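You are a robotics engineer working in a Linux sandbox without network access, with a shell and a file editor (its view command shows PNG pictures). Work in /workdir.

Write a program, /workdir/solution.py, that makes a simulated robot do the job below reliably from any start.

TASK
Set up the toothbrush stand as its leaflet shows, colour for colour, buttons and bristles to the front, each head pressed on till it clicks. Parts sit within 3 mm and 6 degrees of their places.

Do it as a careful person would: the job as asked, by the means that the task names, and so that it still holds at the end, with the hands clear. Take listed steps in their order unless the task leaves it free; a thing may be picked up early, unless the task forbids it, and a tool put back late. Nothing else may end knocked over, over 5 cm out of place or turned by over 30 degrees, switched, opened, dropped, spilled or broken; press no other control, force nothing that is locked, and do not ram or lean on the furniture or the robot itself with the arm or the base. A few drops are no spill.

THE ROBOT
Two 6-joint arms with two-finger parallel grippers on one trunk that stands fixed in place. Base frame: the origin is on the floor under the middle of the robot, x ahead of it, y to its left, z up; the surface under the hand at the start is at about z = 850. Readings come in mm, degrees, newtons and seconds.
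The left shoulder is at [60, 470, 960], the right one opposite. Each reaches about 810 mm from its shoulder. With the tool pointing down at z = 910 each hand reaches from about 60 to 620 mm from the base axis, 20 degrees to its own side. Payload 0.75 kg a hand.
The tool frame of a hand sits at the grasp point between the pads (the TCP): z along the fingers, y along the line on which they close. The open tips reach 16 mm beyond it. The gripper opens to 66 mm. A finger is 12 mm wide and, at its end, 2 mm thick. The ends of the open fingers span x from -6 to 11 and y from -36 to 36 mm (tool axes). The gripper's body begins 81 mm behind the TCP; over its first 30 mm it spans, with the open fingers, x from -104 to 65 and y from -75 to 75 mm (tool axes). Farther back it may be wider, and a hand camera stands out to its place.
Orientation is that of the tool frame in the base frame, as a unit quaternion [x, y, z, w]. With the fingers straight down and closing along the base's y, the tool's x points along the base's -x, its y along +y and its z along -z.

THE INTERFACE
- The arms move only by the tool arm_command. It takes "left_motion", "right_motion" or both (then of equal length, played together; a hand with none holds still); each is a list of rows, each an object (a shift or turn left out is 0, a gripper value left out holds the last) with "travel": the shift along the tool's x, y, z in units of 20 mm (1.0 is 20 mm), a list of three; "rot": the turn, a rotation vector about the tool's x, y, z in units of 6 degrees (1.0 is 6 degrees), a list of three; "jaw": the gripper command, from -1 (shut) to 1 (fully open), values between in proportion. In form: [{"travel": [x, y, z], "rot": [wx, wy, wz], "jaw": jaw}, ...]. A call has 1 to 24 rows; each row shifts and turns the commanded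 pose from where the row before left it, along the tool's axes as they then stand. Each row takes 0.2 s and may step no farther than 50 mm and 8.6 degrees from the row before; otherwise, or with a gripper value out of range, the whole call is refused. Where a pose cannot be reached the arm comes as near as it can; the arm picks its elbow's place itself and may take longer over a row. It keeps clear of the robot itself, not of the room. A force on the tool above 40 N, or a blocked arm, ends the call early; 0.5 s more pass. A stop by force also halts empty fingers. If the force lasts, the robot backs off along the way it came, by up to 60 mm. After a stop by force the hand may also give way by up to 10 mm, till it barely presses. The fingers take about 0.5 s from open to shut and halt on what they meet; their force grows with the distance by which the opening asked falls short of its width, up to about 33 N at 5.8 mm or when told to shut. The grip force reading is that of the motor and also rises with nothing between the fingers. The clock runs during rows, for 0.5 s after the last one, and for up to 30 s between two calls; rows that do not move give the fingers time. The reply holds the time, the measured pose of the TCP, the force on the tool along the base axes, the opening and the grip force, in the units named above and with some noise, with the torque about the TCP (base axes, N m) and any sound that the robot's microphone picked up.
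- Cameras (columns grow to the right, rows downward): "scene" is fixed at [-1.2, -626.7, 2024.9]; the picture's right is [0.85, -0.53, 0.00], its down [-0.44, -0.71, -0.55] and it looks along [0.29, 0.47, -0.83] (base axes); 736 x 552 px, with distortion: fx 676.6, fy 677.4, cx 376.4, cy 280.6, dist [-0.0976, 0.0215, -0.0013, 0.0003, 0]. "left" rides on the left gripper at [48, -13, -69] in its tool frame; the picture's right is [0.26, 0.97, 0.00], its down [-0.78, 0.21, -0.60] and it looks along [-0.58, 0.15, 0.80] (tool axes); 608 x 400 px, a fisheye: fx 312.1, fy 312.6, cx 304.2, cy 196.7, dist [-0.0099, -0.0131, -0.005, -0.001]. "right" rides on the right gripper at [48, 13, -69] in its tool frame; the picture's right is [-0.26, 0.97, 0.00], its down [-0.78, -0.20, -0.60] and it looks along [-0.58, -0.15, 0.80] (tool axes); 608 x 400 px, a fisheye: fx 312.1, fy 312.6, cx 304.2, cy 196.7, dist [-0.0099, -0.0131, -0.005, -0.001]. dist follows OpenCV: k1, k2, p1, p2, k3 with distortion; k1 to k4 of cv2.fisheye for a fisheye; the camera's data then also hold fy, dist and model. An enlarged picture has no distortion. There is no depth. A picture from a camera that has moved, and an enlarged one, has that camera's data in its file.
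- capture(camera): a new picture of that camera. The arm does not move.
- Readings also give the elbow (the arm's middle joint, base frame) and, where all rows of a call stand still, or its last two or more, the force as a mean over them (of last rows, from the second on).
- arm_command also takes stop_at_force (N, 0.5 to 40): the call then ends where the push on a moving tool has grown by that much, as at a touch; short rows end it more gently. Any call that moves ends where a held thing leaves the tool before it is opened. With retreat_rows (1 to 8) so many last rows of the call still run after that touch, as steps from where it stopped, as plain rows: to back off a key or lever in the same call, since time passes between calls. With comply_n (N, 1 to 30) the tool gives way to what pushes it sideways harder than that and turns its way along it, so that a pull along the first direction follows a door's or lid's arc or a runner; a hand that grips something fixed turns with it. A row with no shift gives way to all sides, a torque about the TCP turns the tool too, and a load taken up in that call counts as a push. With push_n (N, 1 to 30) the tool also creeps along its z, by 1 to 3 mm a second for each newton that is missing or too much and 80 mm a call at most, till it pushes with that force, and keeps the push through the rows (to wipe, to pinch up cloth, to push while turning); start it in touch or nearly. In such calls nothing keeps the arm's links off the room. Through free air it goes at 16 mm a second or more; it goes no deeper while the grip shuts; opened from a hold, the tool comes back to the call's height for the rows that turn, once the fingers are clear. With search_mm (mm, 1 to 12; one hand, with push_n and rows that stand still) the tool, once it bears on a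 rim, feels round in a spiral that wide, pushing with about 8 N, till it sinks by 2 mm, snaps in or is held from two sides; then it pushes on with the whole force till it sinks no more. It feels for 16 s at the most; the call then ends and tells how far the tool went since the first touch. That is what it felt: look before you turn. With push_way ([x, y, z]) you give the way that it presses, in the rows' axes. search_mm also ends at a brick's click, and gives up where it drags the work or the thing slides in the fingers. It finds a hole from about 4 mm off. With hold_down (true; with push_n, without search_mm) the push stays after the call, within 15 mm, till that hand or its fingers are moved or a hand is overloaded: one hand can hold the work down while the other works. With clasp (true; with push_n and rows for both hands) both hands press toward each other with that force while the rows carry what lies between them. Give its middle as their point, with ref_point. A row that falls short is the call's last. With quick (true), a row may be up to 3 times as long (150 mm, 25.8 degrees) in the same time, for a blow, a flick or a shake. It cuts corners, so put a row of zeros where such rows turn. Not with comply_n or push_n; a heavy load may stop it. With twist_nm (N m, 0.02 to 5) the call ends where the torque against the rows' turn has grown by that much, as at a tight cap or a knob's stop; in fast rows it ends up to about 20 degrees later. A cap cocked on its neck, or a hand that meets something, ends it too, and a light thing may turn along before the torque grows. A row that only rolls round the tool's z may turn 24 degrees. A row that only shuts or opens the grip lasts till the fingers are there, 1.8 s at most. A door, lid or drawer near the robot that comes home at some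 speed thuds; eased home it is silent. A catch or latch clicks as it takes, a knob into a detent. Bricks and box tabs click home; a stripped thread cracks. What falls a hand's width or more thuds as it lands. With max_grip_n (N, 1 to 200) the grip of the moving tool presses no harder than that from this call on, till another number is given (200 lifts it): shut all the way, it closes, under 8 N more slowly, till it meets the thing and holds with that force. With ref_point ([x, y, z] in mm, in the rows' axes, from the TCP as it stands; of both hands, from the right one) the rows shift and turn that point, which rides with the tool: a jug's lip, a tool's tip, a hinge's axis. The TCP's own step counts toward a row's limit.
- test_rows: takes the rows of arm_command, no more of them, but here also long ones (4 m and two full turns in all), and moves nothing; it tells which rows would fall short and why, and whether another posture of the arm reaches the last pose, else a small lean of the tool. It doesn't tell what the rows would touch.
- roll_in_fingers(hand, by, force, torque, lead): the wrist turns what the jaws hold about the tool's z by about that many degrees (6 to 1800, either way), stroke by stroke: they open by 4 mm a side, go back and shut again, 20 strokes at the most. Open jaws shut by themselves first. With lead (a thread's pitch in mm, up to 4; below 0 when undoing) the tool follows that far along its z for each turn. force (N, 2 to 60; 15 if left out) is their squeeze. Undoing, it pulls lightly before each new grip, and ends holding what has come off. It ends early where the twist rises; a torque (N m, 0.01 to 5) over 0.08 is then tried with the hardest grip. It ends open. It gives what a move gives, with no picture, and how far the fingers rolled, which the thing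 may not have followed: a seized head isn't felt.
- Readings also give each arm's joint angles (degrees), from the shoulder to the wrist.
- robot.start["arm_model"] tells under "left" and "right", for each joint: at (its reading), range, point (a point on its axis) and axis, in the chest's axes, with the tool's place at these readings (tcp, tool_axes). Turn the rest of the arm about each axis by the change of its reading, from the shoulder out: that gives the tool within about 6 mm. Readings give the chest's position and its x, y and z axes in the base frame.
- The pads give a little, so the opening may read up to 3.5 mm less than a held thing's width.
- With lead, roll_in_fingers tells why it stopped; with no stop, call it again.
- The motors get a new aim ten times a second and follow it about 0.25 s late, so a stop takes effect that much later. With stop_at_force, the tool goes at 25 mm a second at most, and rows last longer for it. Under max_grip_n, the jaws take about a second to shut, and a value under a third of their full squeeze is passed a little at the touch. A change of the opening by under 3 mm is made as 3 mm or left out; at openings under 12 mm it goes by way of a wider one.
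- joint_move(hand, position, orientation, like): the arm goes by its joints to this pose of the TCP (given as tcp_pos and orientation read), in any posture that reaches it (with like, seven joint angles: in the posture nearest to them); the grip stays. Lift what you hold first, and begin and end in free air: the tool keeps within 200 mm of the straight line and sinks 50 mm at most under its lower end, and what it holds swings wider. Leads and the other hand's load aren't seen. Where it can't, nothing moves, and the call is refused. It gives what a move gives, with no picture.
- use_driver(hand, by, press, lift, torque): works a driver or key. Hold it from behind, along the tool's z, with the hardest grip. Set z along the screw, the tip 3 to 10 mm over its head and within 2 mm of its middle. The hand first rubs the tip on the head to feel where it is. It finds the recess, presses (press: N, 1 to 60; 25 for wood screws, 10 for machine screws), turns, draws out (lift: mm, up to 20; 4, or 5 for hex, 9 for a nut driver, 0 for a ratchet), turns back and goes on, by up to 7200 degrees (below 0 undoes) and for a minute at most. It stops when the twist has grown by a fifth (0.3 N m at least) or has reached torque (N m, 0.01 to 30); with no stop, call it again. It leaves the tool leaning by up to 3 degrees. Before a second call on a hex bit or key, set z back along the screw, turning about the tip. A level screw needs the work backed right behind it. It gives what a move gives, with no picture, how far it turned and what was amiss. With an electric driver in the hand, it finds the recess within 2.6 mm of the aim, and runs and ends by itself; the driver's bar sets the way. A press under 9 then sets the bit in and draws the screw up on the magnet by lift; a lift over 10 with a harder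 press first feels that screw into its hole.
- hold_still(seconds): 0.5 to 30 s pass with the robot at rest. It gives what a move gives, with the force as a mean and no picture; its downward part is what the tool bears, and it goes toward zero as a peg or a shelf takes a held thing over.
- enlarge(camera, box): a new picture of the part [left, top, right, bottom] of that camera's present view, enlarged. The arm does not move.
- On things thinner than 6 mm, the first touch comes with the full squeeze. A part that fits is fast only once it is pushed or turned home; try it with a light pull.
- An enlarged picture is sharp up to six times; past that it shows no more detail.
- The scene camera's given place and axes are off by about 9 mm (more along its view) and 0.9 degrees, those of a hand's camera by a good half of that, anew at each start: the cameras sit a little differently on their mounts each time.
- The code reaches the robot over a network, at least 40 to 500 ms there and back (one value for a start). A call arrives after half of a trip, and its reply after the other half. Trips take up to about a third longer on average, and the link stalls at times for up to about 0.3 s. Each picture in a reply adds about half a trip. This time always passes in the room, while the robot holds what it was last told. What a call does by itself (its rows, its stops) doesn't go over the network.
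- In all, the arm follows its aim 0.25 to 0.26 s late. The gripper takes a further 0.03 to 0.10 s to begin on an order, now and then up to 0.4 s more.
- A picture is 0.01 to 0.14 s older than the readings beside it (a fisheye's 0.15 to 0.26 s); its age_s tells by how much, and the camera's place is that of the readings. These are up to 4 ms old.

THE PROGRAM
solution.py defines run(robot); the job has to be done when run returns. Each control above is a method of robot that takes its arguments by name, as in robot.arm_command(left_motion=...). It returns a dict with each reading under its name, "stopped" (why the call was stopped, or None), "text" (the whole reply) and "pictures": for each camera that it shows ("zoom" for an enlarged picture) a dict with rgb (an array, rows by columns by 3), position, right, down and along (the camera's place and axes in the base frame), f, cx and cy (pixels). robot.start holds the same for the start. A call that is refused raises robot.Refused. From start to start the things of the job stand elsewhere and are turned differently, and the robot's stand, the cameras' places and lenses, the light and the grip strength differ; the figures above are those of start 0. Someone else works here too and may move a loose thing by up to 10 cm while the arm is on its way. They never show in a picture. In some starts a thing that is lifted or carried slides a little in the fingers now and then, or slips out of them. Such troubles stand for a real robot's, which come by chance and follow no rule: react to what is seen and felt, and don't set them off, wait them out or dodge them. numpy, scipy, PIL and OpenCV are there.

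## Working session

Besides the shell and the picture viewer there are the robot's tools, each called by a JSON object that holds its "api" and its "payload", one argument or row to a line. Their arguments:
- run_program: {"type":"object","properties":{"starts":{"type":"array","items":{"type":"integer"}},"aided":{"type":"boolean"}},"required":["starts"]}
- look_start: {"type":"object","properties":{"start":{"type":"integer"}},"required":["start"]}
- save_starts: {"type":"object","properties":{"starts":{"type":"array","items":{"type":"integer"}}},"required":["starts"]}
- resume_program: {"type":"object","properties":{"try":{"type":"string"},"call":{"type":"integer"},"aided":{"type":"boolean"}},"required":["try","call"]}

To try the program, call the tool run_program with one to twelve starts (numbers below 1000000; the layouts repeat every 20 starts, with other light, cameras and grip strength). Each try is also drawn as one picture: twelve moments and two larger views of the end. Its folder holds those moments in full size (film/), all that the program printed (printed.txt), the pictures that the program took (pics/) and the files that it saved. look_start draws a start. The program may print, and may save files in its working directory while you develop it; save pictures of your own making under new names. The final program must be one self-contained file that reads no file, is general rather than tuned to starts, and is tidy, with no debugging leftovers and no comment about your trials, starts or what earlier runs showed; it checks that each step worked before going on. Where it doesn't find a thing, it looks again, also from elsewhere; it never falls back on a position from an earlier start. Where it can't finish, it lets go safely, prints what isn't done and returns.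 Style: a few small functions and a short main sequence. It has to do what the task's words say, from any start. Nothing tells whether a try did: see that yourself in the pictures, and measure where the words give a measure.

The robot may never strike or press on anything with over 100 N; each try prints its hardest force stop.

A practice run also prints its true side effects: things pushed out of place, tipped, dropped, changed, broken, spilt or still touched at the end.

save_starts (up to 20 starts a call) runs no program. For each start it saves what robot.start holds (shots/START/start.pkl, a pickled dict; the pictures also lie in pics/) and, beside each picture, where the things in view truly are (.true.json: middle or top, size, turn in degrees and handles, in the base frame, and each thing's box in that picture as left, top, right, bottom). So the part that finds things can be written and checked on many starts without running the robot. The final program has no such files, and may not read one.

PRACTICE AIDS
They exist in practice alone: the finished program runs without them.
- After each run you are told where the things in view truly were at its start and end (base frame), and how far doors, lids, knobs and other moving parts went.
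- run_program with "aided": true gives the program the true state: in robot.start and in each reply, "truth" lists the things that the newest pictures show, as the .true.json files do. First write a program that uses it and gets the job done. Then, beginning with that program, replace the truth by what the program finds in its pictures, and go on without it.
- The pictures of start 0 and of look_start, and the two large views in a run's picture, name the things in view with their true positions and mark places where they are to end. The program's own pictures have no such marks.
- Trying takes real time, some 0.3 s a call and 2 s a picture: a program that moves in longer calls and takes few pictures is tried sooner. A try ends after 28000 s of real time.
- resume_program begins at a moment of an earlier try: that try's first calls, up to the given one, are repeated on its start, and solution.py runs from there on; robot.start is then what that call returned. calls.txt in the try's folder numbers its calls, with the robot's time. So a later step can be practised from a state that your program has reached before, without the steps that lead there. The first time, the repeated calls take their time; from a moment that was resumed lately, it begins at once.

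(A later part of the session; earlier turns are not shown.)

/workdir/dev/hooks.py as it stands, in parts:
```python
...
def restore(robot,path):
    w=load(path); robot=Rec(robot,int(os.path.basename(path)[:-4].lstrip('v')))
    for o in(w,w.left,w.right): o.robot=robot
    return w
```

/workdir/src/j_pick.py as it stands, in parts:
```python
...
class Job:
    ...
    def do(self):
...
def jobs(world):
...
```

```bash
cd /workdir; cat src/f_world.py src/g_plan.py
```

```text
from e_arm import *  # DEV

# ---------------------------------------------------------------- what is known, and how well

def doubt(mm, degrees):
    return np.r_[np.broadcast_to(mm, 3), np.broadcast_to(degrees, 3) * DEG]


SLACK = doubt(1.0, 0.25)
FIT_ERROR = np.diag(doubt(0.12, 0.1) ** 2)
ROOM = np.array([[225, -640], [690, 560]])


class Belief:
    """The joint covariance of all frames: a Kalman filter that calibrates the arms while it places the parts."""

    def __init__(self, size):
        self.frames, self.cov = [], np.zeros((6 * size, 6 * size))

    def absorb(self, fit, J):
        """Take in a fit of a pose that depends on the unknowns as J tells."""
        link = self.cov @ J.T
        gain = link @ np.linalg.inv(np.eye(6) + fit.information @ (J @ link + FIT_ERROR))
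        self.cov -= gain @ fit.information @ link.T
        self.cov = (self.cov + self.cov.T) / 2
        for frame in self.frames:
            frame.correct(gain[frame.slot] @ fit.pull)


class Frame:
    """A pose relative to a parent frame, or to the room. Its error is a twist in the parent's axes."""

    def __init__(self, belief, parent=None, local=np.eye(4), spread=np.zeros(6)):
        self.belief, self.slot = belief, slice(6 * len(belief.frames), 6 * len(belief.frames) + 6)
        belief.frames.append(self)
        self.reset(parent, local, spread)

    def reset(self, parent, local, spread):
        self.parent, self.local = parent, local
        self.forget(0, spread)

    def forget(self, keep, spread, about=np.eye(4)):
        """Keep a share of what is known of the frame and add new doubt, given about a place in its own axes."""
        self.belief.cov[self.slot] *= keep
        self.belief.cov[:, self.slot] *= keep
        L = adjoint(self.local @ about) * spread
        self.belief.cov[self.slot, self.slot] += L @ L.T

    def correct(self, d):
        self.local = nudged(self.local, adjoint(inv(self.local)) @ d)

    @property
    def pose(self):
        return self.parent.pose @ self.local if self.parent else self.local

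    def twists(self):
        return adjoint(self.parent.pose) if self.parent else np.eye(6)

    def sway(self):
        """How the frame moves in the room with each of the belief's unknowns."""
        J = self.parent.sway() if self.parent else np.zeros((6, len(self.belief.cov)))
        J[:, self.slot] = self.twists()
        return J

    def against(self, other):
        """How the frame moves, in its own axes, as seen from another."""
        return adjoint(inv(self.pose)) @ (self.sway() - (other.sway() if other else 0))

    def spread(self, other):
        J = self.against(other)
        return np.sqrt(np.diag(J @ self.belief.cov @ J.T).clip(0))

    def attach(self, parent):
        """Go with another parent from now on."""
        local = inv(parent.pose) @ self.pose if parent else self.pose
        J, cov = adjoint(local) @ self.against(parent), self.belief.cov
        cov[self.slot] = J @ cov
        cov[:, self.slot] = cov @ J.T
        self.parent, self.local = parent, local


class Chain(Frame):
    """An arm's links, whose joints stand off their readings by unknown angles."""

    def __init__(self, belief, motors):
        super().__init__(belief, spread=np.array([1.2, 0.4, 0.4, 3.0, 1.8, 3.5]) * DEG)
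        self.motors, self.errors = motors, np.zeros(6)

    def correct(self, d):
        self.errors = self.errors + d

    @property
    def pose(self):
        return self.motors.place(self.motors.q + self.errors)

    def twists(self):
        _, points, axes = linkage(self.motors.shoulder, self.motors.q + self.errors)
        return np.c_[np.cross(points, axes), axes].T


class Thing(Frame):
    def __init__(self, belief, name, kind):
        super().__init__(belief)
        self.name, self.kind, self.shape = name, kind, kind.shape
        self.known, self.placed, self.turn_known = False, False, False

    def loosen(self, mm, degrees):
        self.forget(1, doubt(mm, degrees), shift(*self.shape.middle))

    @property
    def middle(self):
        return apply(self.pose, self.shape.middle)


class Arm(Motors):
    """An arm as it truly stands."""

    def __init__(self, robot, hand, belief):
        super().__init__(robot, hand)
        self.lens = Picture(robot.start["pictures"][hand])
        self.mount = inv(self.read) @ self.lens.place
        self.chain = Chain(belief, self)
        self.tool = Frame(belief, self.chain, spread=SLACK)
        self.camera = Frame(belief, self.tool, self.mount, doubt((3.5, 3.5, 6), 0.45))
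        self.held, self.heard = None, ""

    def update(self, reply):
        """Take in new readings; the error that the model doesn't explain changes as the arm travels."""
        before = self.read
        self.note(reply)
        keep = np.exp(-norm(offset(before, self.read) * (1, 1, 1, 200, 200, 200)) / 500)
        self.tool.local = nudged(np.eye(4), keep * offset(np.eye(4), self.tool.local))
        self.tool.forget(keep, np.sqrt(1 - keep ** 2) * SLACK)

    def parts(self):
        return [(PALM, self.tool.pose), (jaws_shape(round(self.width, 1)), self.tool.pose)]

    def joints(self, T):
        """The readings at which the tool truly is at T."""
        return angles(self.shoulder, T @ inv(self.tool.local)) - self.chain.errors

    def truly(self, q):
        return self.place(q + self.chain.errors) @ self.tool.local

    def reach(self, T):
        """The readings for T if the arm gets there, else None."""
        q = self.joints(T)
        return q if (q > LOWEST).all() and (q < HIGHEST).all() else None

    def line(self, T, step=6.0):
        """A straight path from here to T."""
        here = self.tool.pose
        d = offset(here, T)
        n = int(max(norm(d[:3]) / step, norm(d[3:]) * 300 / step)) + 1
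        return [self.joints(nudged(here, d * (k + 1) / n)) for k in range(n)]

    def sweep(self, corners):
        """A path from here through joint angles, eased at its corners."""
        path, last = [], self.q
        for q in corners:
            span = max(norm(self.place(q)[:3, 3] - self.place(last)[:3, 3]) / 26, np.abs(q - last).max() / (4 * DEG))
            n = int(span) + 2
            path += [last + (q - last) * (1 - np.cos(np.pi * (k + 1) / n)) / 2 for k in range(n)]
            last = q
        return path

    def send(self, rows, **options):
        """Play rows; false if the robot stopped them."""
        self.heard = ""
        for first in range(0, len(rows), 24):
            reply = self.robot.arm_command(**{self.hand + "_motion": rows[first:first + 24]}, **options)
            self.update(reply)
            self.heard += reply["text"]
            if reply["stopped"]:
                self.rest()
                return False
        return True

    def rest(self):
        """After a stop, tell the arm outright to stay where it is, so that its aim is known again."""
        self.aim = self.q - self.sag(self.q)
        T = self.place(self.aim)
        with contextlib.suppress(self.robot.Refused):
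            self.update(self.robot.joint_move(hand=self.hand, position=T[:3, 3].tolist(), like=list(self.posture),
                                              orientation=Rotation.from_matrix(T[:3, :3]).as_quat().tolist()))
            note("rest", self.read[:3, 3] - self.place(self.aim + self.sag(self.aim))[:3, 3])  # DEV

    def follow(self, path, extra=0.0, free=True):
        done = self.send(self.rows(self.aims(path, extra)) + [{}])
        note("follow", self, path[-1], free)  # DEV
        if done and free:
            self.learn(path[-1])
        return done

    def miss(self, T):
        """How far the fingertips, or the foot of what they hold, are from where they would be at T."""
        points = [(0, 0, 10)] + ([self.held.local[:3, 3]] if self.held else [])
        return norm(apply(T, points) - apply(self.tool.pose, points)).max()

    def settle(self, T, within=0.8, tries=5):
        self.follow(self.line(T))
        for _ in range(tries):
            if self.miss(T) < within:
                break
            self.follow([self.joints(T)])

    def slide(self, *shifts, step=2.0):
        """Shift the aim without turning it, which the robot follows far more finely than a turn."""
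        A, rows = self.place(self.aim), []
        for d in shifts:
            n = int(norm(d) / step) + 1
            rows += [{"travel": (A[:3, :3].T @ d / n / 20).tolist()}] * n
        self.aim = angles(self.shoulder, shift(*np.sum(shifts, 0)) @ A)
        return self.send(rows + [{}])

    def poise(self, T, point, within, tries=6):
        """Come down to T again and again, each joint always from the same side, till a point of the hand is in line."""
        q = self.joints(T)
        way = np.sign(q - self.joints(shift(z=5) @ T)) * (1, 1, 1, 0, 0, 0)
        aim = q - self.sag(q) + self.bias + way * FRICTION
        back = np.subtract(*[linkage(self.shoulder, a)[1][3] for a in (aim - 2.6 * way * FRICTION, aim)]) + 6 * UP
        rows = self.rows([angles(self.shoulder, shift(*back) @ self.place(aim))])
        self.send(rows)
        steps = [-back]
        for _ in range(tries):
            self.slide(*steps, step=4)
            miss = apply(self.tool.pose, point) - apply(T, point)
            note("  poise", miss, offset(T, self.tool.pose)[3:] / DEG)  # DEV
            if norm(miss * (1, 1, 0.25)) < within:
                break
            steps = [back - 0.85 * miss, -back]

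    def jaws(self, width, **options):
        return self.send([{"jaw": float(np.clip(width / 33 - 1, -1, 1))}, {}], **options)


class View:
    """A picture from a hand's camera, and the fitting of things to it."""

    def __init__(self, world, arm, data):
        self.arm, self.other, self.things, self.picture = arm, world.other(arm), world.things, Picture(data)
        self.lens = inv(arm.read @ arm.mount) @ self.picture.place
        self.jaws = jaws_shape(round(arm.width, 1))

    @property
    def pose(self):
        return self.arm.camera.pose @ self.lens

    def screens(self, thing):
        """What may stand between the camera and a thing."""
        camera = inv(self.pose)
        screens = [(self.jaws, camera @ self.arm.tool.pose, 0.8 + norm(self.arm.camera.spread(self.arm.tool)[:3]))]
        if norm(self.other.tool.pose[:3, 3] - thing.middle) < 250:
            screens += [(shape, camera @ T, 1.2) for shape, T in self.other.parts()]
        at = apply(camera, thing.middle)
        for other in self.things:
            there = apply(camera, other.middle)
            apart = np.arccos(np.clip(at @ there / norm(at) / norm(there), -1, 1))
            if other is not thing and other.known and apart < 1.5 * (thing.shape.radius / norm(at) + other.shape.radius / norm(there)):
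                screens.append((other.shape, camera @ other.pose, -0.3))
        return screens

    def fit(self, thing, screens=None):
        J = thing.against(self.arm.camera)
        cov = J @ thing.belief.cov @ J.T + FIT_ERROR
        fit = Fit(thing.shape, inv(self.pose) @ thing.pose, cov, self.picture, self.screens(thing) if screens is None else screens)
        return fit, J

    def track(self, thing):
        """True if the thing is about where it was thought to be, False if it isn't, None if the view can't tell."""
        at = apply(inv(self.pose), thing.middle)
        margin = -self.picture.focal[0] * thing.shape.radius / norm(at)
        if norm(at) > 520 or not self.picture.holds(self.picture.project(at), margin) and norm(at) > 200:
            return None
        fit, J = self.fit(thing)
        note("track", self, thing, fit)  # DEV
        if fit.length < 40:
            return None
        if fit.quality > 0.5 and fit.surprise < 6:
            thing.belief.absorb(fit, J)
            return True
        return False if fit.quality < 0.35 or fit.length > 150 else None

    def find(self, thing):
        """Search the whole view for a thing that stands upright."""
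        kind, shape = thing.kind, thing.shape
        step = np.clip(np.ptp(shape.solids[0].points, axis=0)[:2].min() / 7, 3, 7)
        spots = np.mgrid[ROOM[0, 0]:ROOM[1, 0]:step, ROOM[0, 1]:ROOM[1, 1]:step, :1].reshape(3, -1).T
        spots = spots[norm(spots[:, :2] - self.pose[:2, 3]) < 330]
        for other in self.things:
            if other.known and other is not thing:
                spots = spots[other.shape.solids[0].distance(apply(inv(other.pose), spots + (0, 0, kind.level + 4))) > 4]
        rests = [pose(rz(kind.period * k / kind.tries - np.pi / 2), (0, 0, kind.level)) for k in range(kind.tries)]
        spread = doubt((step, step, 0.3 if shape is BASE else 2.5), (0.2, 0.2, 10 if kind.period else 0))
        best = None
        sightings, marks = (edge_sightings, shape.points) if shape is BASE else (colour_sightings, [shape.middle])
        for T in likeliest(sightings(shape, rests, spots, self.picture, self.pose), marks, 4):
            thing.reset(None, T, spread)
            fit, _ = self.fit(thing)
            note("find", self, thing, fit)  # DEV
            if fit.share > 0.55 and fit.quality > (best[0] if best else 0.57):
                best = fit.quality, T
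        if best:
            thing.reset(None, best[1], spread)
            fit, J = self.fit(thing)
            thing.forget(1, doubt((300, 300, 0), (0, 0, 90 * bool(kind.period))))
            thing.belief.absorb(fit, J)
            thing.known, thing.turn_known = True, kind.period < 6 or shape is BASE
        return bool(best)

    def find_turn(self, thing):
        """Try a thing at every turn about its axis, and take the one that stands out."""
        turns = np.arange(0, thing.kind.period - DEG, 10 * DEG)
        poses = np.array([inv(self.pose) @ thing.pose @ pose(rz(a)) for a in turns])
        screens, scores = self.screens(thing), []
        for T in poses:
            outline = Outline(thing.shape, T, self.picture, screens)
            miss, trust, match = outline.misses(1.5) if len(outline.points) else np.zeros((3, 1))
            scores.append(outline.spacing * (trust * (0.5 + 0.5 * match) * np.exp(-(miss / 1.5) ** 2) - 0.3).sum())
        scores = np.array(scores)
        best = scores.argmax()
        rivals = np.abs(wrap(turns - turns[best], thing.kind.period)) > 35 * DEG
        note("turn", thing.name, turns[best] / DEG, scores.round())  # DEV
        if scores[best] - scores[rivals].max() > 12:
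            thing.local = thing.local @ pose(rz(turns[best]))
            thing.loosen(0.5, (0, 0, 7))
            thing.turn_known = bool(self.track(thing))
from f_world import *  # DEV

# ---------------------------------------------------------------- keeping clear

def balls(low, high, radius):
    """Balls (x, y, z, r) that fill a box."""
    ticks = [np.linspace(a + radius - 2, b - radius + 2, int((b - a - 2 * radius + 4) / radius / 1.4) + 2) for a, b in zip(low, high)]
    return np.array([(*p, radius) for p in itertools.product(*ticks)])


def finger_balls(side):
    ends = np.vstack([finger(side, False), finger(side, True)[4:]]).reshape(-1, 4, 3)
    corners = np.vstack([np.linspace(a, b, int((a[0, 2] - b[0, 2]) / 5) + 1, endpoint=False) for a, b in zip(ends, ends[1:])])
    points = np.concatenate([corners, (corners + corners[:, [1, 3, 0, 2]]) / 2], 1).reshape(-1, 3)
    return np.c_[points, np.zeros(len(points))]


FINGERS = finger_balls(1), finger_balls(-1)
GRIPPER = np.vstack([balls(*box) for box in BOXES])
RIM = TABLE + 12  # all but the fingers stays above the rims of the trays
SIGHT = np.array([-np.sin(15 * DEG), 0, np.cos(15 * DEG)])  # the way past the fingers from a hand's camera


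class Stuck(Exception):
    """Something can't be done."""


class World:
    """The arms, the things around them, and ways between them."""

    def __init__(self, robot):
        names = ["base"] + [name for name in KINDS if name not in ("base", "head", "cover")] + ["head", "cover"] * 3
        self.robot, self.belief, self.fixtures = robot, Belief(len(names) + 7), []
        self.left, self.right = Arm(robot, "left", self.belief), Arm(robot, "right", self.belief)
        self.things = [Thing(self.belief, name, KINDS[name]) for name in names]
        self.base, self.probe = self.things[0], Frame(self.belief)

    def named(self, word):
        return [thing for thing in self.things if word in thing.name]

    def other(self, arm):
        return self.right if arm is self.left else self.left

    def obstacles(self, skip):
        hands = [part for arm in (self.left, self.right) if arm not in skip for part in arm.parts()]
        return self.fixtures + hands + [(t.shape, t.pose) for t in self.things if t.known and t not in skip]

    def room(self, arm, path, width, obstacles, load=None, floor=TABLE + 5):
        """The clearance, up to 25 mm, of the arm and its load (points in the tool's axes) at each step of a path."""
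        hand = np.vstack([f + (0, side * width / 2, 0, 0) for f, side in zip(FINGERS, (1, -1))] + [GRIPPER])
        if load is not None:
            hand = np.vstack([hand, np.c_[load, np.zeros(len(load))]])
        points = []
        for q in path:
            T, joints, _ = linkage(arm.shoulder, q + arm.chain.errors)
            points.append(np.vstack([apply(T @ arm.tool.local, hand[:, :3]), np.linspace(joints[3], joints[2], 7)]))
        points, radii = np.array(points), np.r_[hand[:, 3], 45, 50, np.full(5, 38)]
        gaps = np.minimum(points[..., 2] - np.where(radii > 0, RIM + radii, floor), 25)
        for shape, T in obstacles:
            local = apply(inv(T), points)
            near = (np.abs(local - shape.middle) - (shape.high - shape.middle)).max(2) - radii < 25
            if near.any():
                gaps[near] = np.minimum(gaps[near], shape.distance(local[near]) - radii[np.nonzero(near)[1]])
        return gaps.min(1)

    def route(self, arm, goal):
        """Corners of a clear way to the joint angles goal: straight if that will do, else back and over."""
        load = apply(arm.held.local, arm.held.shape.paint[0]) if arm.held else None
        obstacles = self.obstacles([arm, arm.held])
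        first, last = self.room(arm, [arm.q, goal], arm.width, obstacles, load, TABLE)
        best = -np.inf, None
        for back, rise in sorted(itertools.product((0, 50, 110), (0, 40, 90, 150, 220, 290)), key=sum):
            ends = [arm.truly(q) for q in (arm.q, goal)]
            top = min(T[2, 3] for T in ends) + rise
            vias = [arm.reach(shift(*-back * T[:2, 2], max(top - T[2, 3], 0)) @ T) for T in ends]
            corners = [arm.q] + [q for q in vias if q is not None] + [goal]
            path = np.vstack([np.linspace(a, b, int(np.abs(a - b).max() / (2 * DEG)) + 2) for a, b in zip(corners, corners[1:])])
            run = np.cumsum(np.r_[0, norm(np.diff([arm.place(q)[:3, 3] for q in path], axis=0))])
            needed = np.minimum(20, np.minimum(first + 0.15 * run, last + 0.15 * (run[-1] - run)))
            spare = (self.room(arm, path, arm.width, obstacles, load, TABLE) - needed).min()
            best = max(best, (spare, corners), key=lambda b: b[0])
            if spare > -2:
                break
        if best[0] < -12:
            raise Stuck(f"the {arm.hand} arm has no clear way")
        return [b for a, b in zip(best[1], best[1][1:]) if np.abs(a - b).max() > 0.2 * DEG or b is goal]

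    def move(self, arm, T):
        if not arm.follow(arm.sweep(self.route(arm, arm.joints(T)))):
            raise Stuck(f"the {arm.hand} arm was stopped on its way")

    def park(self, arm):
        self.move(arm, aimed((260, 490 * arm.side, 1190), 0, 10 * DEG))

    def viewpoints(self, arm, point, distance, azimuth, tilt, skip=()):
        """Clear poses from which the camera sees a point, the nearest to a wanted direction first."""
        obstacles = self.obstacles([arm, arm.held])
        turns = itertools.product(np.arange(-90, 91, 15), np.arange(-60, 61, 10), (1, 1.25, 1.5))
        for a, t, far in sorted(turns, key=lambda c: np.hypot(c[0] / 2, c[1]) + 60 * c[2]):
            T = aimed((0, 0, 0), azimuth + a * DEG, tilt + t * DEG)
            T[:3, 3] = point - apply(T, arm.mount[:3, 3] + far * distance * SIGHT)
            q, eye = arm.reach(T), apply(T, arm.mount[:3, 3])
            if q is None or strain(q) > 1 or self.room(arm, [q], arm.width, obstacles)[0] < 20:
                continue
            if not any(shape.hides(apply(inv(S), [point]), apply(inv(S), eye), 3)[0] for shape, S in self.obstacles([arm, *skip])):
                yield T

    def view(self, arm, around=None, radius=0):
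        """A picture from a hand's camera: all that it sees, or enlarged around a point."""
        if around is None:
            return View(self, arm, self.robot.capture(camera=arm.hand)["pictures"][arm.hand])
        at, lens = apply(inv(arm.camera.pose), around), arm.lens
        half = np.clip(lens.focal[0] * radius / norm(at), 45, 190)
        middle = lens.project(at).clip(half, lens.size - 1 - half)
        box = np.r_[middle - half, middle + half].round().astype(int).tolist()
        return View(self, arm, self.robot.enlarge(camera=arm.hand, box=box)["pictures"]["zoom"])

    def look(self, arm, around=None, radius=0):
        """Take a picture and follow all things in it; view.seen tells which are there and which are not."""
        view = self.view(arm, around, radius)
        note("shot", self)  # DEV
        view.seen = {t: view.track(t) for t in sorted(self.things, key=lambda t: -t.shape.radius) if t.known}
        note("view", view)  # DEV
        return view


def strain(q):
    """How awkward a posture is: 0 at ease, over 1 near a limit or a singular wrist."""
    elbow, roll, pitch = q[2:5] / DEG
    return max((45 - elbow) / 18, (35 - pitch) / 18, (pitch - 100) / 17, (abs(roll) - 100) / 45, 0)
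```

```bash
cd /workdir; cat src/h_survey.py src/i_base.py src/j_pick.py; cat dev/hooks.py dev/fake.py dev/truth.py dev/lg.sh; cat solution.py; cat tmp/pl3.py
```

```text
from g_plan import *  # DEV

# ---------------------------------------------------------------- finding things

def sees(world, arm, point, distance, azimuth, tilt, skip=()):
    """Move to a viewpoint and look; None if there is no such place."""
    for T in itertools.islice(world.viewpoints(arm, point, distance, azimuth, tilt, skip), 1):
        world.move(arm, T)
        return world.look(arm)


def find_fingers(world, view):
    """Tie a camera to the fingers that it shows."""
    jaws = world.probe
    jaws.reset(view.arm.tool, np.eye(4), doubt(0.25, 0.2))
    jaws.shape = view.jaws
    fit, J = view.fit(jaws, [])
    note("track", view, jaws, fit)  # DEV
    if fit.quality > 0.5:
        world.belief.absorb(fit, J)


def calibrate(world, arm):
    """Find the base and view it from several sides, which tells how the arm truly stands."""
    base, side = world.base, arm.side
    for x, y, azimuth in ((420, 0, -35), (440, -70, -35), (400, 70, -20), (480, 0, -60), (370, -60, -10)):
        view = sees(world, arm, np.array([x, y * side, TABLE]), 370, azimuth * side * DEG, 10 * DEG, world.things)
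        found = view.seen.get(base) or view.find(base)
        note("view", view)  # DEV
        if found:
            break
    else:
        raise Stuck("the base isn't to be seen")
    for distance, azimuth, tilt in ((300, -65, 0), (290, -35, 35), (300, 5, 15)):
        view = sees(world, arm, base.middle, distance, azimuth * side * DEG, tilt * DEG, [base])
    find_fingers(world, view)


def own_parts(world, arm):
    return [t for t in world.things[1:] if (t.name == "bar" or " " in t.name) == (arm is world.left)]


def survey(world, arm):
    """Find the parts on an arm's side of the table."""
    x, y = world.base.middle[0], arm.side
    for dx, dy, azimuth, tilt in ((0, 250, -10, 10), (0, 360, 10, 10), (-60, 120, -20, 0), (70, 280, -50, 0), (70, 300, 40, 0),
                                  (-40, 460, 0, 0), (-80, 280, 20, 0), (100, 420, 0, 10)):
        missing = [t for t in own_parts(world, arm) if not t.known]
        if not missing:
            return
        view = sees(world, arm, np.array([x + dx, y * dy, TABLE]), 380, azimuth * y * DEG, tilt * DEG, world.things)
        for thing in missing:
            view.find(thing)
        note("view", view)  # DEV


def furnish(world):
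    """Note what is fixed around the parts: the collars that hold the handles and the leaflet behind the base."""
    handles = [t.pose[:3, 3] for t in world.named("handle")]
    world.fixtures += [(COLLAR, shift(x, y, TABLE)) for x, y, _ in handles]
    left, right = min(y for _, y, _ in handles) - 46, max(t.pose[1, 3] for t in world.named("head")) + 42
    x = np.median([x for x, _, _ in handles])
    world.site = np.array([x - 30, (left + right) / 2, TABLE])
    world.fixtures.append((LEAFLET, shift(max(x + 140, apply(world.base.pose, BASE.points)[:, 0].max()), world.site[1], TABLE)))
from h_survey import *  # DEV

# ---------------------------------------------------------------- facing the base towards the robot

FACING = -85 * DEG
DRAG = 9.0  # N that it takes to slide the base
PLAY = 15 * DEG  # how far the open fingers turn in its pockets before the base follows


def fork(flip, tilt, lead=0.0):
    """The open hand in the base's axes, a finger in the tube's socket and one in the floss pocket."""
    hand = aimed((-34, 0, 0), flip * np.pi / 2, tilt * DEG) @ shift(-5, 0, -16)
    return pose(rz(lead), (66, TUBE_AT[1], DECK + 2)) @ hand


def base_stroke(world, poses, leads):
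    """The arm and hold that take the base farthest through the poses, and that arm's path."""
    obstacles, best = world.obstacles([world.left, world.right] + [t for t in world.things if t is world.base or t.placed]), (0, None)
    for arm, flip, tilt in itertools.product((world.left, world.right), (1, -1), (8, 16, 24, 32, 38)):
        above = shift(z=45) @ poses[0] @ fork(flip, tilt)
        path = [arm.reach(T) for T in [above] + [T @ fork(flip, tilt, lead) for T, lead in zip(poses, leads)]]
        path = list(itertools.takewhile(lambda q: q is not None and strain(q) < 0.8
                                        and world.room(arm, [q], 66, obstacles)[0] > 10, path))
        best = max(best, (len(path) - 0.12 * tilt, (arm, flip, tilt, path)), key=lambda b: b[0])
    if best[0] < 1:
        raise Stuck("the base's pockets are out of reach")
    return best[1]


def shove_base(world, to, turn):
    """Slide the base to a place and turn it there, as far as one hold allows."""
    base, start = world.base, world.base.pose
    way = to - start[:3, 3]
    slide = [shift(*way * s) @ start for s in np.linspace(0, 1, int(norm(way) / 8) + 2)]
    swing = [slide[-1] @ pose(rz(a)) for a in np.linspace(0, turn, int(abs(turn) / (4 * DEG)) + 1)[1:]]
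    leads = [0] * len(slide) + [np.sign(turn) * PLAY * min(k / 3, 1) for k in range(len(swing))]
    arm, flip, tilt, path = base_stroke(world, slide + swing, leads)
    note("stroke", arm.hand, flip, tilt, len(path) - 1, len(slide), len(swing))  # DEV
    arm.jaws(66)
    world.move(arm, arm.truly(path[0]))
    for height in (16, 0):
        world.look(arm)
        arm.settle(shift(z=height) @ base.pose @ fork(flip, tilt), 1.2, 3)
    drag = DRAG * way / (norm(way) + 10)
    pushes = [arm.give(q, drag * (k < len(slide)) - 2 * UP, arm.place(q)[:3, 3]) for k, q in enumerate(path[1:])]
    arm.follow(path[1:] + path[-1:], pushes + pushes[-1:], free=False)
    base.reset(None, (slide + swing)[len(path) - 2], doubt((8, 8, 0.3), (0.1, 0.1, 6)))
    arm.follow(arm.line(base.pose @ fork(flip, tilt)), free=False)
    arm.follow(arm.line(shift(z=50) @ arm.tool.pose, 12))
    see_base(world, arm)
    world.park(arm)


def see_base(world, arm):
    for azimuth in (-40, -10, -70):
        view = sees(world, arm, world.base.middle, 330, azimuth * arm.side * DEG, 15 * DEG, world.things)
        if view and (view.seen[world.base] or view.find(world.base)):
            return
    raise Stuck("the base isn't to be seen")


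def face_base(world):
    """Turn the base to face the robot, so that both hands get at all its places."""
    for _ in range(8):
        base = world.base.pose
        turn = wrap(FACING - heading(base[:, 0]))
        note("base", base[:3, 3], world.site, turn / DEG)  # DEV
        if abs(turn) < 12 * DEG and norm(base[:3, 3] - world.site) < 25:
            return
        shove_base(world, world.site + (10 * (abs(turn) > 12 * DEG), 0, 0), turn)
from i_base import *  # DEV

# ---------------------------------------------------------------- bringing a part to its place

class Way:
    """How a sort of part is handled.

    It is gripped at one of the heights and tilts, from one of the sides (azimuth: width), at a depth along the fingers.
    Its fit begins at the height entry over its seat, it is free of all at the height clear, and it is let go at drop.
    """

    def __init__(self, heights, tilts, sides, entry, clear=None, drop=0.0, depth=7.0, back=0.0, squeeze=200):
        self.heights, self.tilts, self.depth, self.back, self.squeeze = heights, tilts, depth, back, squeeze
        self.sides = sides if isinstance(sides, dict) else dict.fromkeys(range(0, 360, 10), sides)
        self.entry, self.clear, self.drop = entry, clear or entry, drop


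WAYS = {"bar": Way([13], range(30, 56, 5), {0: 44, 180: 44}, 4.3, 8, depth=12, back=42),
        "handle": Way([62, 80, 114], range(30, 71, 5), 27.8, 18),
        "ring": Way([4.8], range(20, 56, 5), 22, 9, 29, drop=4, depth=11.5, squeeze=12),
        "head": Way([16], range(35, 71, 5), 15.3, 20),
        "cover": Way([17], range(30, 61, 5), dict.fromkeys(range(0, 360, 90), 20.6), 21.7, depth=9, squeeze=10),
        "cup": Way([40, 60], range(30, 71, 5), 53, 7.7, squeeze=10),
        "tube": Way([29], range(40, 71, 5), 30.8, 15.5, squeeze=12),
        "floss": Way([30, 38], range(20, 66, 5), {0: 18, 90: 41.8, 180: 18, 270: 41.8}, 11.4, squeeze=20)}
MARGIN = 14  # how much wider than a part the jaws open


def upright(T):
    return pose(rz(heading(T[:, 0])), T[:3, 3])


class Job:
    """A part, the arm that brings it and its seat on a host."""

    def __init__(self, world, arm, thing, host, seat):
        self.world, self.arm, self.thing, self.host, self.seat = world, arm, thing, host, seat
        self.way, self.helper = WAYS[thing.name.split()[-1]], world.other(arm)

    @property
    def goal(self):
        return self.host.pose @ self.seat

    def hand(self, height):
        """The tool's pose that holds the part at a height over its seat."""
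        return self.goal @ shift(z=height) @ inv(self.thing.local)

    def plan(self):
        """Choose the grip, and the turn of the part in its seat, that suit both ends of the way best."""
        world, arm, thing, way = self.world, self.arm, self.thing, self.way
        ends = upright(thing.pose), self.goal @ shift(z=way.drop)
        others = world.obstacles([world.left, world.right, thing, self.host, self.host.parent])

        def grip(height, tilt, side):
            return pose(rz(side * DEG)) @ aimed((-way.back, 0, height), 0, tilt * DEG) @ shift(-2.3, 0, -way.depth)

        @functools.cache
        def posture(end, *hold):
            T = ends[end] @ grip(*hold)
            path = [arm.reach(P) for P in (T, T @ shift(z=-20), T @ shift(z=-45), shift(z=way.clear - way.drop + 10) @ T)]
            return path, np.inf if any(q is None for q in path) else 3 * max(map(strain, path)) ** 2

        @functools.cache
        def crowding(end, width, *hold):
            path = posture(end, *hold)[0]
            own = [(thing.shape, ends[end]), (self.host.shape, self.host.pose), (BASE, world.base.pose)]
            near, far = world.room(arm, path[:3], width, own).min(), world.room(arm, path, width, others, floor=0).min()
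            return 3 * np.exp(-near / 2) + 5 * np.exp(-far / 5)

        choices = []
        for height, tilt, side in itertools.product(way.heights, way.tilts, way.sides):
            for turn in range(0, 360, round(thing.kind.period / DEG) or 10):
                holds = (0, height, tilt, side), (1, height, tilt, (side + turn) % 360)
                choices.append((sum(posture(*h)[1] for h in holds) + ((tilt - np.mean(way.tilts)) / 40) ** 2, holds, turn))
        best = 14, None, 0
        for cost, holds, turn in sorted(choices):
            if cost > best[0]:
                break
            width = min(way.sides[holds[0][3]] + MARGIN, 66)
            best = min(best, (cost + sum(crowding(h[0], width, *h[1:]) for h in holds), holds, turn), key=lambda b: b[0])
        note("plan", thing.name, round(best[0], 1), best[1:])  # DEV
        if best[1]:
            self.grip, self.width = grip(*best[1][0][1:]), way.sides[best[1][0][3]]
            self.seat = self.seat @ pose(rz(best[2] * DEG))
            self.chosen = best[1]  # DEV
        return best[0]

    def locate(self):
        """Look at the part from near by, and from other sides till it is clear which way it faces."""
        world, arm, thing = self.world, self.arm, self.thing
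        for azimuth in (-10, -45, 25):
            view = sees(world, arm, thing.middle, 230, azimuth * arm.side * DEG, 35 * DEG, [thing])
            if not thing.turn_known:
                world.look(arm, thing.middle, thing.shape.radius).find_turn(thing)
            if thing.turn_known:
                return
        raise Stuck(f"it isn't clear which way the {thing.name} faces")

    def pick(self):
        world, arm, thing = self.world, self.arm, self.thing
        arm.jaws(self.width + MARGIN)
        world.move(arm, upright(thing.pose) @ self.grip @ shift(z=-45))
        for back in (22, 0):
            world.look(arm)
            arm.settle(upright(thing.pose) @ self.grip @ shift(z=-back), 1 + back / 10)
        arm.jaws(0, max_grip_n=self.way.squeeze)
        note("grip", arm.width, self.width)  # DEV
        thing.attach(arm.tool)
        arm.held = thing
        thing.loosen(1, 1.5)
        arm.follow(arm.line(shift(z=35) @ arm.tool.pose))
        world.look(arm)
        note("held", offset(inv(self.grip), thing.local) / doubt(1, 1))  # DEV

    def watch(self):
        """See the part and its seat from both hands."""
        point = apply(self.goal, (0, 0, self.way.entry + 5))
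        seen = [self.world.look(arm, point, 25 + self.thing.shape.high[0]).seen for arm in (self.arm, self.helper)]
        note("rel", offset(self.goal, self.thing.pose) / doubt(1, 1), self.thing.spread(self.host) / doubt(1, 1))  # DEV

    def height(self):
        return offset(self.goal, self.thing.pose)[2]

    def bring(self):
        world, arm, thing = self.world, self.arm, self.thing
        world.move(arm, self.hand(self.way.clear + 20))
        thing.loosen(1.5, 2)
        self.host.loosen(0.3, 0.3)
        world.look(arm)
        azimuth = heading(arm.tool.pose[:, 2]) + arm.side * np.pi / 2
        sees(world, self.helper, apply(self.goal, (0, 0, self.way.entry)), 250, azimuth, 45 * DEG, [thing, self.host])
        self.watch()
        arm.settle(self.hand(self.way.clear + 6), 2)
        arm.settle(self.hand(self.way.entry + 6), 2)

    def enter(self):
        arm, way = self.arm, self.way
        for attempt in range(8):
            self.watch()
            arm.poise(self.hand(way.entry + 3), self.thing.local[:3, 3], 0.45)
            arm.slide(-UP * (self.height() - way.entry + 7))
            note("peck", attempt, offset(self.goal @ shift(z=way.entry), self.thing.pose) / doubt(1, 1), arm.force)  # DEV
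            if self.height() < way.entry - 2.5:
                return
            arm.slide(14 * UP, step=4)
            self.thing.loosen(0.3, 0.7)
            self.host.loosen(0.2, 0.2)
        raise Stuck(f"the {self.thing.name} doesn't go in")

    def seat_it(self):
        arm, way = self.arm, self.way
        arm.slide(-UP * (self.height() - way.drop + (0 if way.drop else 3)))
        note("down", offset(self.goal, self.thing.pose) / doubt(1, 1), arm.force)  # DEV

    def release(self):
        world, arm, thing = self.world, self.arm, self.thing
        arm.follow([arm.q], free=False)
        arm.jaws(self.width + MARGIN)
        thing.attach(self.host)
        thing.reset(self.host, self.seat, doubt(1, 1.5))
        arm.held, thing.placed = None, True
        arm.follow(arm.line(arm.tool.pose @ shift(z=-50)))
        world.look(arm)
        world.look(self.helper, thing.middle, thing.shape.radius + 15)
        note("END", thing.name, offset(self.goal, thing.pose) / doubt(1, 1))  # DEV
        world.park(self.helper)

    def do(self):
        self.locate()
        self.plan()
        self.pick()
        self.bring()
        self.enter()
        self.seat_it()
        self.release()
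        note("mark", self.world, self.thing.name)  # DEV


def jobs(world):
    left, right, base = world.left, world.right, world.base
    bar, = world.named("bar")
    yield Job(world, left, bar, base, shift(*ROW, DECK))
    bar.local = bar.local @ pose(rz(np.pi * (bar.local[0, 0] < 0)))
    handles = [world.named(f"{colour} handle")[0] for colour in ("pink", "black", "white")]
    for handle, x in zip(handles, (65, 0, -65)):
        yield Job(world, left, handle, bar, shift(x))
    for handle, colour in zip(handles, ("green", "yellow", "blue")):
        yield Job(world, left, world.named(f"{colour} ring")[0], handle, shift(z=136))
    heads = sorted(world.named("head"), key=lambda t: t.pose[1, 3])
    for handle, head in zip(handles[::-1], heads):
        yield Job(world, right, head, handle, shift(z=145))
    for head, cover in zip(heads, world.named("cover")):
        yield Job(world, right, cover, head, shift(0, -3.75, 54.3))
    for name, at in (("cup", CUP_AT), ("tube", TUBE_AT), ("floss", FLOSS_AT)):
        yield Job(world, right, world.named(name)[0], base, shift(*at, DECK))
"""dev hooks: note() calls in the sources end up here"""
import builtins,os,pickle,time,sys
sys.path[:0]=['/workdir/src']
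import numpy as np, cv2
cv2.setNumThreads(1)
from d_see import *
np.set_printoptions(precision=1,suppress=True,linewidth=220)
LOG=[]; S=dict(live=False,n=0,calls=0,fits=[],truth=None)
def say(*a):
    if S['live']:
        with open('log.txt','a') as f: print(f"[{S['calls']}]",*a,file=f)
def overlay(view):
    im=np.ascontiguousarray(view.picture.rgb[...,::-1])
    for t in view.things:
        if not t.known or norm(t.middle-view.pose[:3,3])>520: continue
        o=Outline(t.shape,inv(view.pose)@t.pose,view.picture,view.screens(t),300)
        if len(o.points)==0: continue
        m,tr,_=o.misses(1.5)
        for u,mm,tt in list(zip(o.pixels,m,tr))[::2]:
            cv2.circle(im,tuple(np.round(u*16).astype(int)),9,(0,255,0) if abs(mm)<1.3 and tt>.3 else (255,0,255),-1,cv2.LINE_AA,4)
    return im
def short(n): return ''.join(w[:4] if i==0 else w[0].upper() for i,w in enumerate(n.split()))
def note(tag,*a):
    if not S['live']: LOG.append((tag,*a)); return
    if tag in('track','find'):
        v,t,f=a
        if f.length: S['fits'].append(f"{'?' if tag=='find' else ''}{short(getattr(t,'name','jaws'))} {f.edges:.2f}/{f.colour:.2f}/s{f.share:.1f}/z{f.surprise:.0f}".replace('0.','.'))
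    elif tag=='view':
        S['n']+=1; v=a[0]; os.makedirs('ov',exist_ok=True); cv2.imwrite(f"ov/{S['n']:03d}.jpg",overlay(v),[1,88])
        say(f"view {S['n']} {v.arm.hand[0]}",' '.join(S['fits'])); S['fits']=[]
    elif tag=='follow':
        arm,q,free=a; d=arm.place(arm.q)[:3,3]-arm.place(q)[:3,3]
        say('  go',arm.place(q)[:3,3].round(),'miss',d,'dq',np.array2string((arm.q-q)/DEG,precision=2),'F',arm.force.round(),'w',arm.width,'' if free else 'contact')
    elif tag in('mark','shot'):
        w=a[0]; r=w.robot; objs=[w,w.left,w.right]
        for o in objs: o.robot=None
        for arm in objs[1:]: arm.lens.cache={}; arm.lens.tones=arm.lens.smooth=arm.lens.rgb=None
        os.makedirs('st',exist_ok=True); Saver(open(f"st/{'v' if tag=='shot' else ''}{S['calls']}.pkl",'wb')).dump(w)
        for o in objs: o.robot=r
        if tag=='mark': say('MARK',*a[1:],'cpu %.0f'%time.process_time())
    else: say(tag,*a)
builtins.note=note
def fixed():
    import c_parts as c
    d={('shape',n):k.shape for n,k in c.KINDS.items()}; d.update({('kind',n):k for n,k in c.KINDS.items()}); d['collar',]=c.COLLAR; d['leaflet',]=c.LEAFLET
    return d
class Saver(pickle.Pickler):
    def persistent_id(s,o):
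        if type(o).__name__ in('Shape','Kind'): return next((k for k,v in fixed().items() if v is o),('none',))
class Loader(pickle.Unpickler):
    def persistent_load(s,k): return fixed().get(k)
def load(path):
    w=Loader(open(path,'rb')).load()
    import c_parts as c
    for t in w.things: t.kind=c.KINDS[t.name]; t.shape=t.kind.shape
    return w
def shot(run,call):
    "the world before the picture of that call, and its view"
    import glob,json,f_world
    run=glob.glob(f'/workdir/runs/{run}*')[0]; w=load(f'{run}/st/v{call}.pkl'); d=pickle.load(open(f'{run}/st/p{call}.pkl','rb'))
    d['rgb']=cv2.imdecode(d['rgb'],1); return w,f_world.View(w,getattr(w,d['hand']),d)
class Rec:
    "wraps robot: counts and logs calls"
    def __init__(s,robot,calls=0):
        s._r=robot; s.start=robot.start; s.Refused=robot.Refused; s.f=open('log.pkl','wb'); S.update(live=True,calls=calls)
    def __getattr__(s,name):
        def call(**kw):
            r=getattr(s._r,name)(**kw); S['calls']+=1
            for p in (r.get('pictures') or {}).values():
                os.makedirs('st',exist_ok=True); pickle.dump({**p,'hand':kw.get('camera'),'rgb':cv2.imencode('.png',p['rgb'])[1]},open(f"st/p{S['calls']}.pkl",'wb'))
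            if r.get('truth'): S['truth']=r['truth']
            d={k:v for k,v in r.items() if k not in('pictures','scene','left','right','zoom')}
            pickle.dump((name,kw,d),s.f); s.f.flush()
            extra=[l for l in r['text'].splitlines() if any(w in l.lower() for w in('sound','click','thud','heard'))]
            if r['stopped'] or extra: say('!!',name,r['stopped'],*extra)
            return r
        return call
def restore(robot,path):
    w=load(path); robot=Rec(robot,int(os.path.basename(path)[:-4].lstrip('v')))
    for o in(w,w.left,w.right): o.robot=robot
    return w
"a world laid out from the truth"
import sys; sys.path[:0]=['/workdir/dev','/workdir/src']
import hooks
from j_pick import *
from data import things
def fake(s):
    w=hooks.load('/workdir/runs/023_start4/st/91.pkl'); w.fixtures=[]
    for arm in(w.left,w.right): arm.chain.errors*=0; arm.tool.local=np.eye(4)
    for t in w.things: t.known=False
    for k,T in things(s):
        n=k+' handle' if k in('white','black','pink') else k+' ring' if k in('blue','green','yellow') else k
        t=next(t for t in w.things if t.name==n and not t.known); t.reset(None,T,doubt(1,1)); t.known=True
    furnish(w); return w
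import json,glob,sys; sys.path[:0]=['/workdir/src']
from a_geo import *
KEY={'base':'base','bar':'bar','white':'white','black':'black','pink':'pink','blue':'blue','green':'green','yellow':'yellow','cover':'cover','sonic':'head','cup':'cup','tube':'tube','floss':'floss'}
def kind(n): return [v for k,v in KEY.items() if k in n.split()][0]
def layout(s):
    L={}
    for c in('scene','left','right'):
        for t in json.load(open(f'/workdir/shots/{s%20}/pics/000_{c}.true.json'))['things']:
            T=pose(rz(t['yaw']*DEG),[*t['centre'][:2],t['foot_top_z'][0]]); l=L.setdefault(kind(t['name']),[])
            if all(norm(T[:3,3]-U[:3,3])>3 for U in l): l.append(T)
    return L
if __name__=='__main__':
    for s in range(20):
        L=layout(s); print(s,[(k,len(L.get(k,[]))) for k in KEY.values() if len(L.get(k,[]))!=(3 if k in('cover','head') else 1)])
#!/bin/bash
# lg.sh RUN pattern
for d in /workdir/runs/$1*; do echo "== $(basename $d) $(tail -1 $d/printed.txt | cut -c1-150)"; grep -E "$2" $d/log.txt | cut -c1-${3:-170}; done
import os; os.environ['OMP_NUM_THREADS']=os.environ['OPENBLAS_NUM_THREADS']='1'
import sys; sys.path[:0]=['/workdir/dev','/workdir/src']
import hooks,pickle
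from i_base import *
def run(robot):
    w=hooks.restore(robot,'/workdir/runs/023_start4/st/91.pkl'); arm=w.left
    def slide(d,n=1):
        A=arm.place(arm.aim); p=arm.read[:3,3]
        arm.send([{'travel':(A[:3,:3].T@d/20/n).tolist()}]*n+[{}]); arm.aim=angles(arm.shoulder,shift(*d)@A); return arm.read[:3,3]-p
    for T in (aimed((430,0,1040),-45*DEG,40*DEG),aimed((430,60,1040),-10*DEG,55*DEG)):
        w.move(arm,shift(z=20)@T); arm.follow(arm.line(T))
        note('X','down',*[slide(np.array([0,0,-4.]),2) for k in range(10)])
        note('X','x',*[slide(np.array([1.,0,0])) for k in range(10)])
        note('X','y',*[slide(np.array([0,1.,0])) for k in range(10)])
        note('X','down',*[slide(np.array([0,0,-4.]),2) for k in range(5)])
import sys; sys.path[:0]=['/workdir/dev']
from fake import *
def trial(s,f):
    w=fake(s); hs=[t.pose[:3,3] for t in w.named('handle')]; hx=w.site[0]+30; half=min(h[1] for h in hs)-46-w.site[1]
    ext=np.abs(apply(pose(rz(f*DEG)),BASE.points)).max(0); play=max(half-ext[1]-12,0)
    p=(hx-150+ext[0],np.clip(-25,w.site[1]-play,w.site[1]+play),TABLE); w.base.reset(None,pose(rz(f*DEG),p),doubt(1,1))
    out=[]
    def do(arm,ts,host,seat):
        js=[Job(w,arm,t,host,seat) for t in ts if not t.placed]; cs=[j.plan() for j in js]; j=js[int(np.argmin(cs))]; c=min(cs)
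        out.append('%s%.1f'%(j.thing.name[0],c)+('(%d,%d)'%(j.chosen[1][2],wrap((j.chosen[1][3]+f)*DEG)/DEG+.5) if c<14 and VERB else ''))
        j.thing.reset(host,seat,doubt(1,1)); j.thing.placed=True; return j.thing
    bar=do(w.left,w.named('bar'),w.base,shift(*ROW,DECK))
    H=[do(w.left,w.named(c+' handle'),bar,shift(x)) for c,x in(('pink',65),('black',0),('white',-65))]
    for h,c in zip(H,('green','yellow','blue')): do(w.left,w.named(c),h,shift(z=136))
    out.append('|'); D=[do(w.right,w.named('head'),h,shift(z=145)) for h in H[::-1]]
    for h in D: do(w.right,w.named('cover'),h,shift(0,-3.75,54.3))
    out.append('|')
    for n,at in(('cup',CUP_AT),('tube',TUBE_AT),('floss',FLOSS_AT)): do(w.right,w.named(n),w.base,shift(*at,DECK))
    print(s,f,np.round(p[:2]),*out,flush=True); hooks.LOG.clear()
VERB=len(sys.argv)>3
for s in eval(sys.argv[1]):
    for f in eval(sys.argv[2]): trial(s,f)
```

```bash
cd /workdir; cat > solution.py <<'E'
import os; os.environ['OMP_NUM_THREADS']=os.environ['OPENBLAS_NUM_THREADS']='1'
import sys; sys.path[:0]=['/workdir/dev','/workdir/src']
import hooks,pickle
from j_pick import *
def run(robot):
    w=hooks.restore(robot,'/workdir/runs/023_start4/st/91.pkl')
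    for j in itertools.islice(jobs(w),2): j.do()
E
tail -5 runs/023_start4/log.txt | cut -c1-250
```

```text
[89]   go [ 344.  -96. 1101.] miss [ 0.2 -0.7  2. ] dq [-0.12  0.04 -0.46  0.1   0.46 -0.01] F [-0. -1. -2.] w 66.1 
[90] view 9 r base .76/.90/s.9/z1 bar .52/.64/s.4/z0 tube .66/.79/s1.0/z0 cup .80/.47/s1.0/z1 flos 1.00/.74/s.5/z0 cove .85/.77/s1.0/z0 blueR .64/.27/s.3/z0
[91]   go [ 254. -487. 1190.] miss [-1.   0.5  6.2] dq [ 0.27 -0.26 -1.07 -0.17  0.3   0.12] F [1. 1. 2.] w 66.1 
[91] base [409.5 -12.7 850. ] [406.2 -15.1 850. ] 0.11394381653620728
[91] MARK faced cpu 6
```

{"api": "resume_program", "payload": {
  "try": "023_start4",
  "call": 91
}}

```text
start 4: the program crashed; ended at 608 s after 150 calls; force stops 0; side effects: teeth handle pink is still touched; picture: runs/035_start4/film.png
truly, at the start (base frame, mm): toothbrush stand base middle [444.0, -1.0, 869.0], turned 111.0 degrees; brush holder bar middle [360.0, 281.0, 864.0], turned -89.0 degrees; white toothbrush handle middle [434.0, 273.0, 937.0], turned -64.0 degrees; blue ring middle [512.0, 206.0, 865.0], turned -89.0 degrees; bristle cover middle [397.0, -409.0, 867.0], turned -27.0 degrees; black toothbrush handle middle [436.0, 205.0, 937.0], turned -119.0 degrees; yellow ring middle [509.0, 342.0, 865.0], turned -89.0 degrees; bristle cover middle [545.0, -213.0, 867.0], turned -149.0 degrees; pink toothbrush handle middle [433.0, 341.0, 937.0], turned -79.0 degrees; green ring middle [510.0, 274.0, 865.0], turned -89.0 degrees; bristle cover middle [457.0, -405.0, 867.0], turned -172.0 degrees; rinse cup middle [453.0, -223.0, 895.0], turned -54.0 degrees; mint toothpaste tube middle [568.0, -333.0, 917.0], turned -144.0 degrees; purple floss box middle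 [496.0, -360.0, 879.0], turned 26.0 degrees; sonic brush head middle [373.0, -231.0, 893.0], turned -107.0 degrees; sonic brush head middle [376.0, -292.0, 893.0], turned -72.0 degrees
truly, at the end (base frame, mm): toothbrush stand base middle [406.0, -13.0, 869.0], turned -86.0 degrees; brush holder bar middle [433.0, -12.0, 881.0], turned -86.0 degrees; white toothbrush handle middle [434.0, 273.0, 937.0], turned -64.0 degrees; blue ring middle [512.0, 206.0, 865.0], turned -89.0 degrees; bristle cover middle [397.0, -409.0, 867.0], turned -27.0 degrees; black toothbrush handle middle [436.0, 205.0, 937.0], turned -119.0 degrees; yellow ring middle [509.0, 342.0, 865.0], turned -89.0 degrees; bristle cover middle [545.0, -213.0, 867.0], turned -149.0 degrees; pink toothbrush handle middle [436.0, -67.0, 972.0], turned -80.0 degrees; green ring middle [510.0, 274.0, 865.0], turned -89.0 degrees; bristle cover middle [457.0, -405.0, 867.0], turned -172.0 degrees; rinse cup middle [453.0, -223.0, 895.0], turned -54.0 degrees; mint toothpaste tube middle [568.0, -333.0, 917.0], turned -144.0 degrees; purple floss box middle [496.0, -360.0, 879.0], turned 26.0 degrees; sonic brush head middle [373.0, -231.0, 893.0], turned -107.0 degrees; sonic brush head middle [376.0, -292.0, 893.0], turned -72.0 degrees
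Traceback (most recent call last):
  File "solution.py", line 7, in run
    for j in itertools.islice(jobs(w),2): j.do()
                                          ~~~~^^
  File "/workdir/src/j_pick.py", line 173, in do
    self.enter()
    ~~~~~~~~~~^^
  File "/workdir/src/j_pick.py", line 148, in enter
    raise Stuck(f"the {self.thing.name} doesn't go in")
g_plan.Stuck: the pink handle doesn't go in
```

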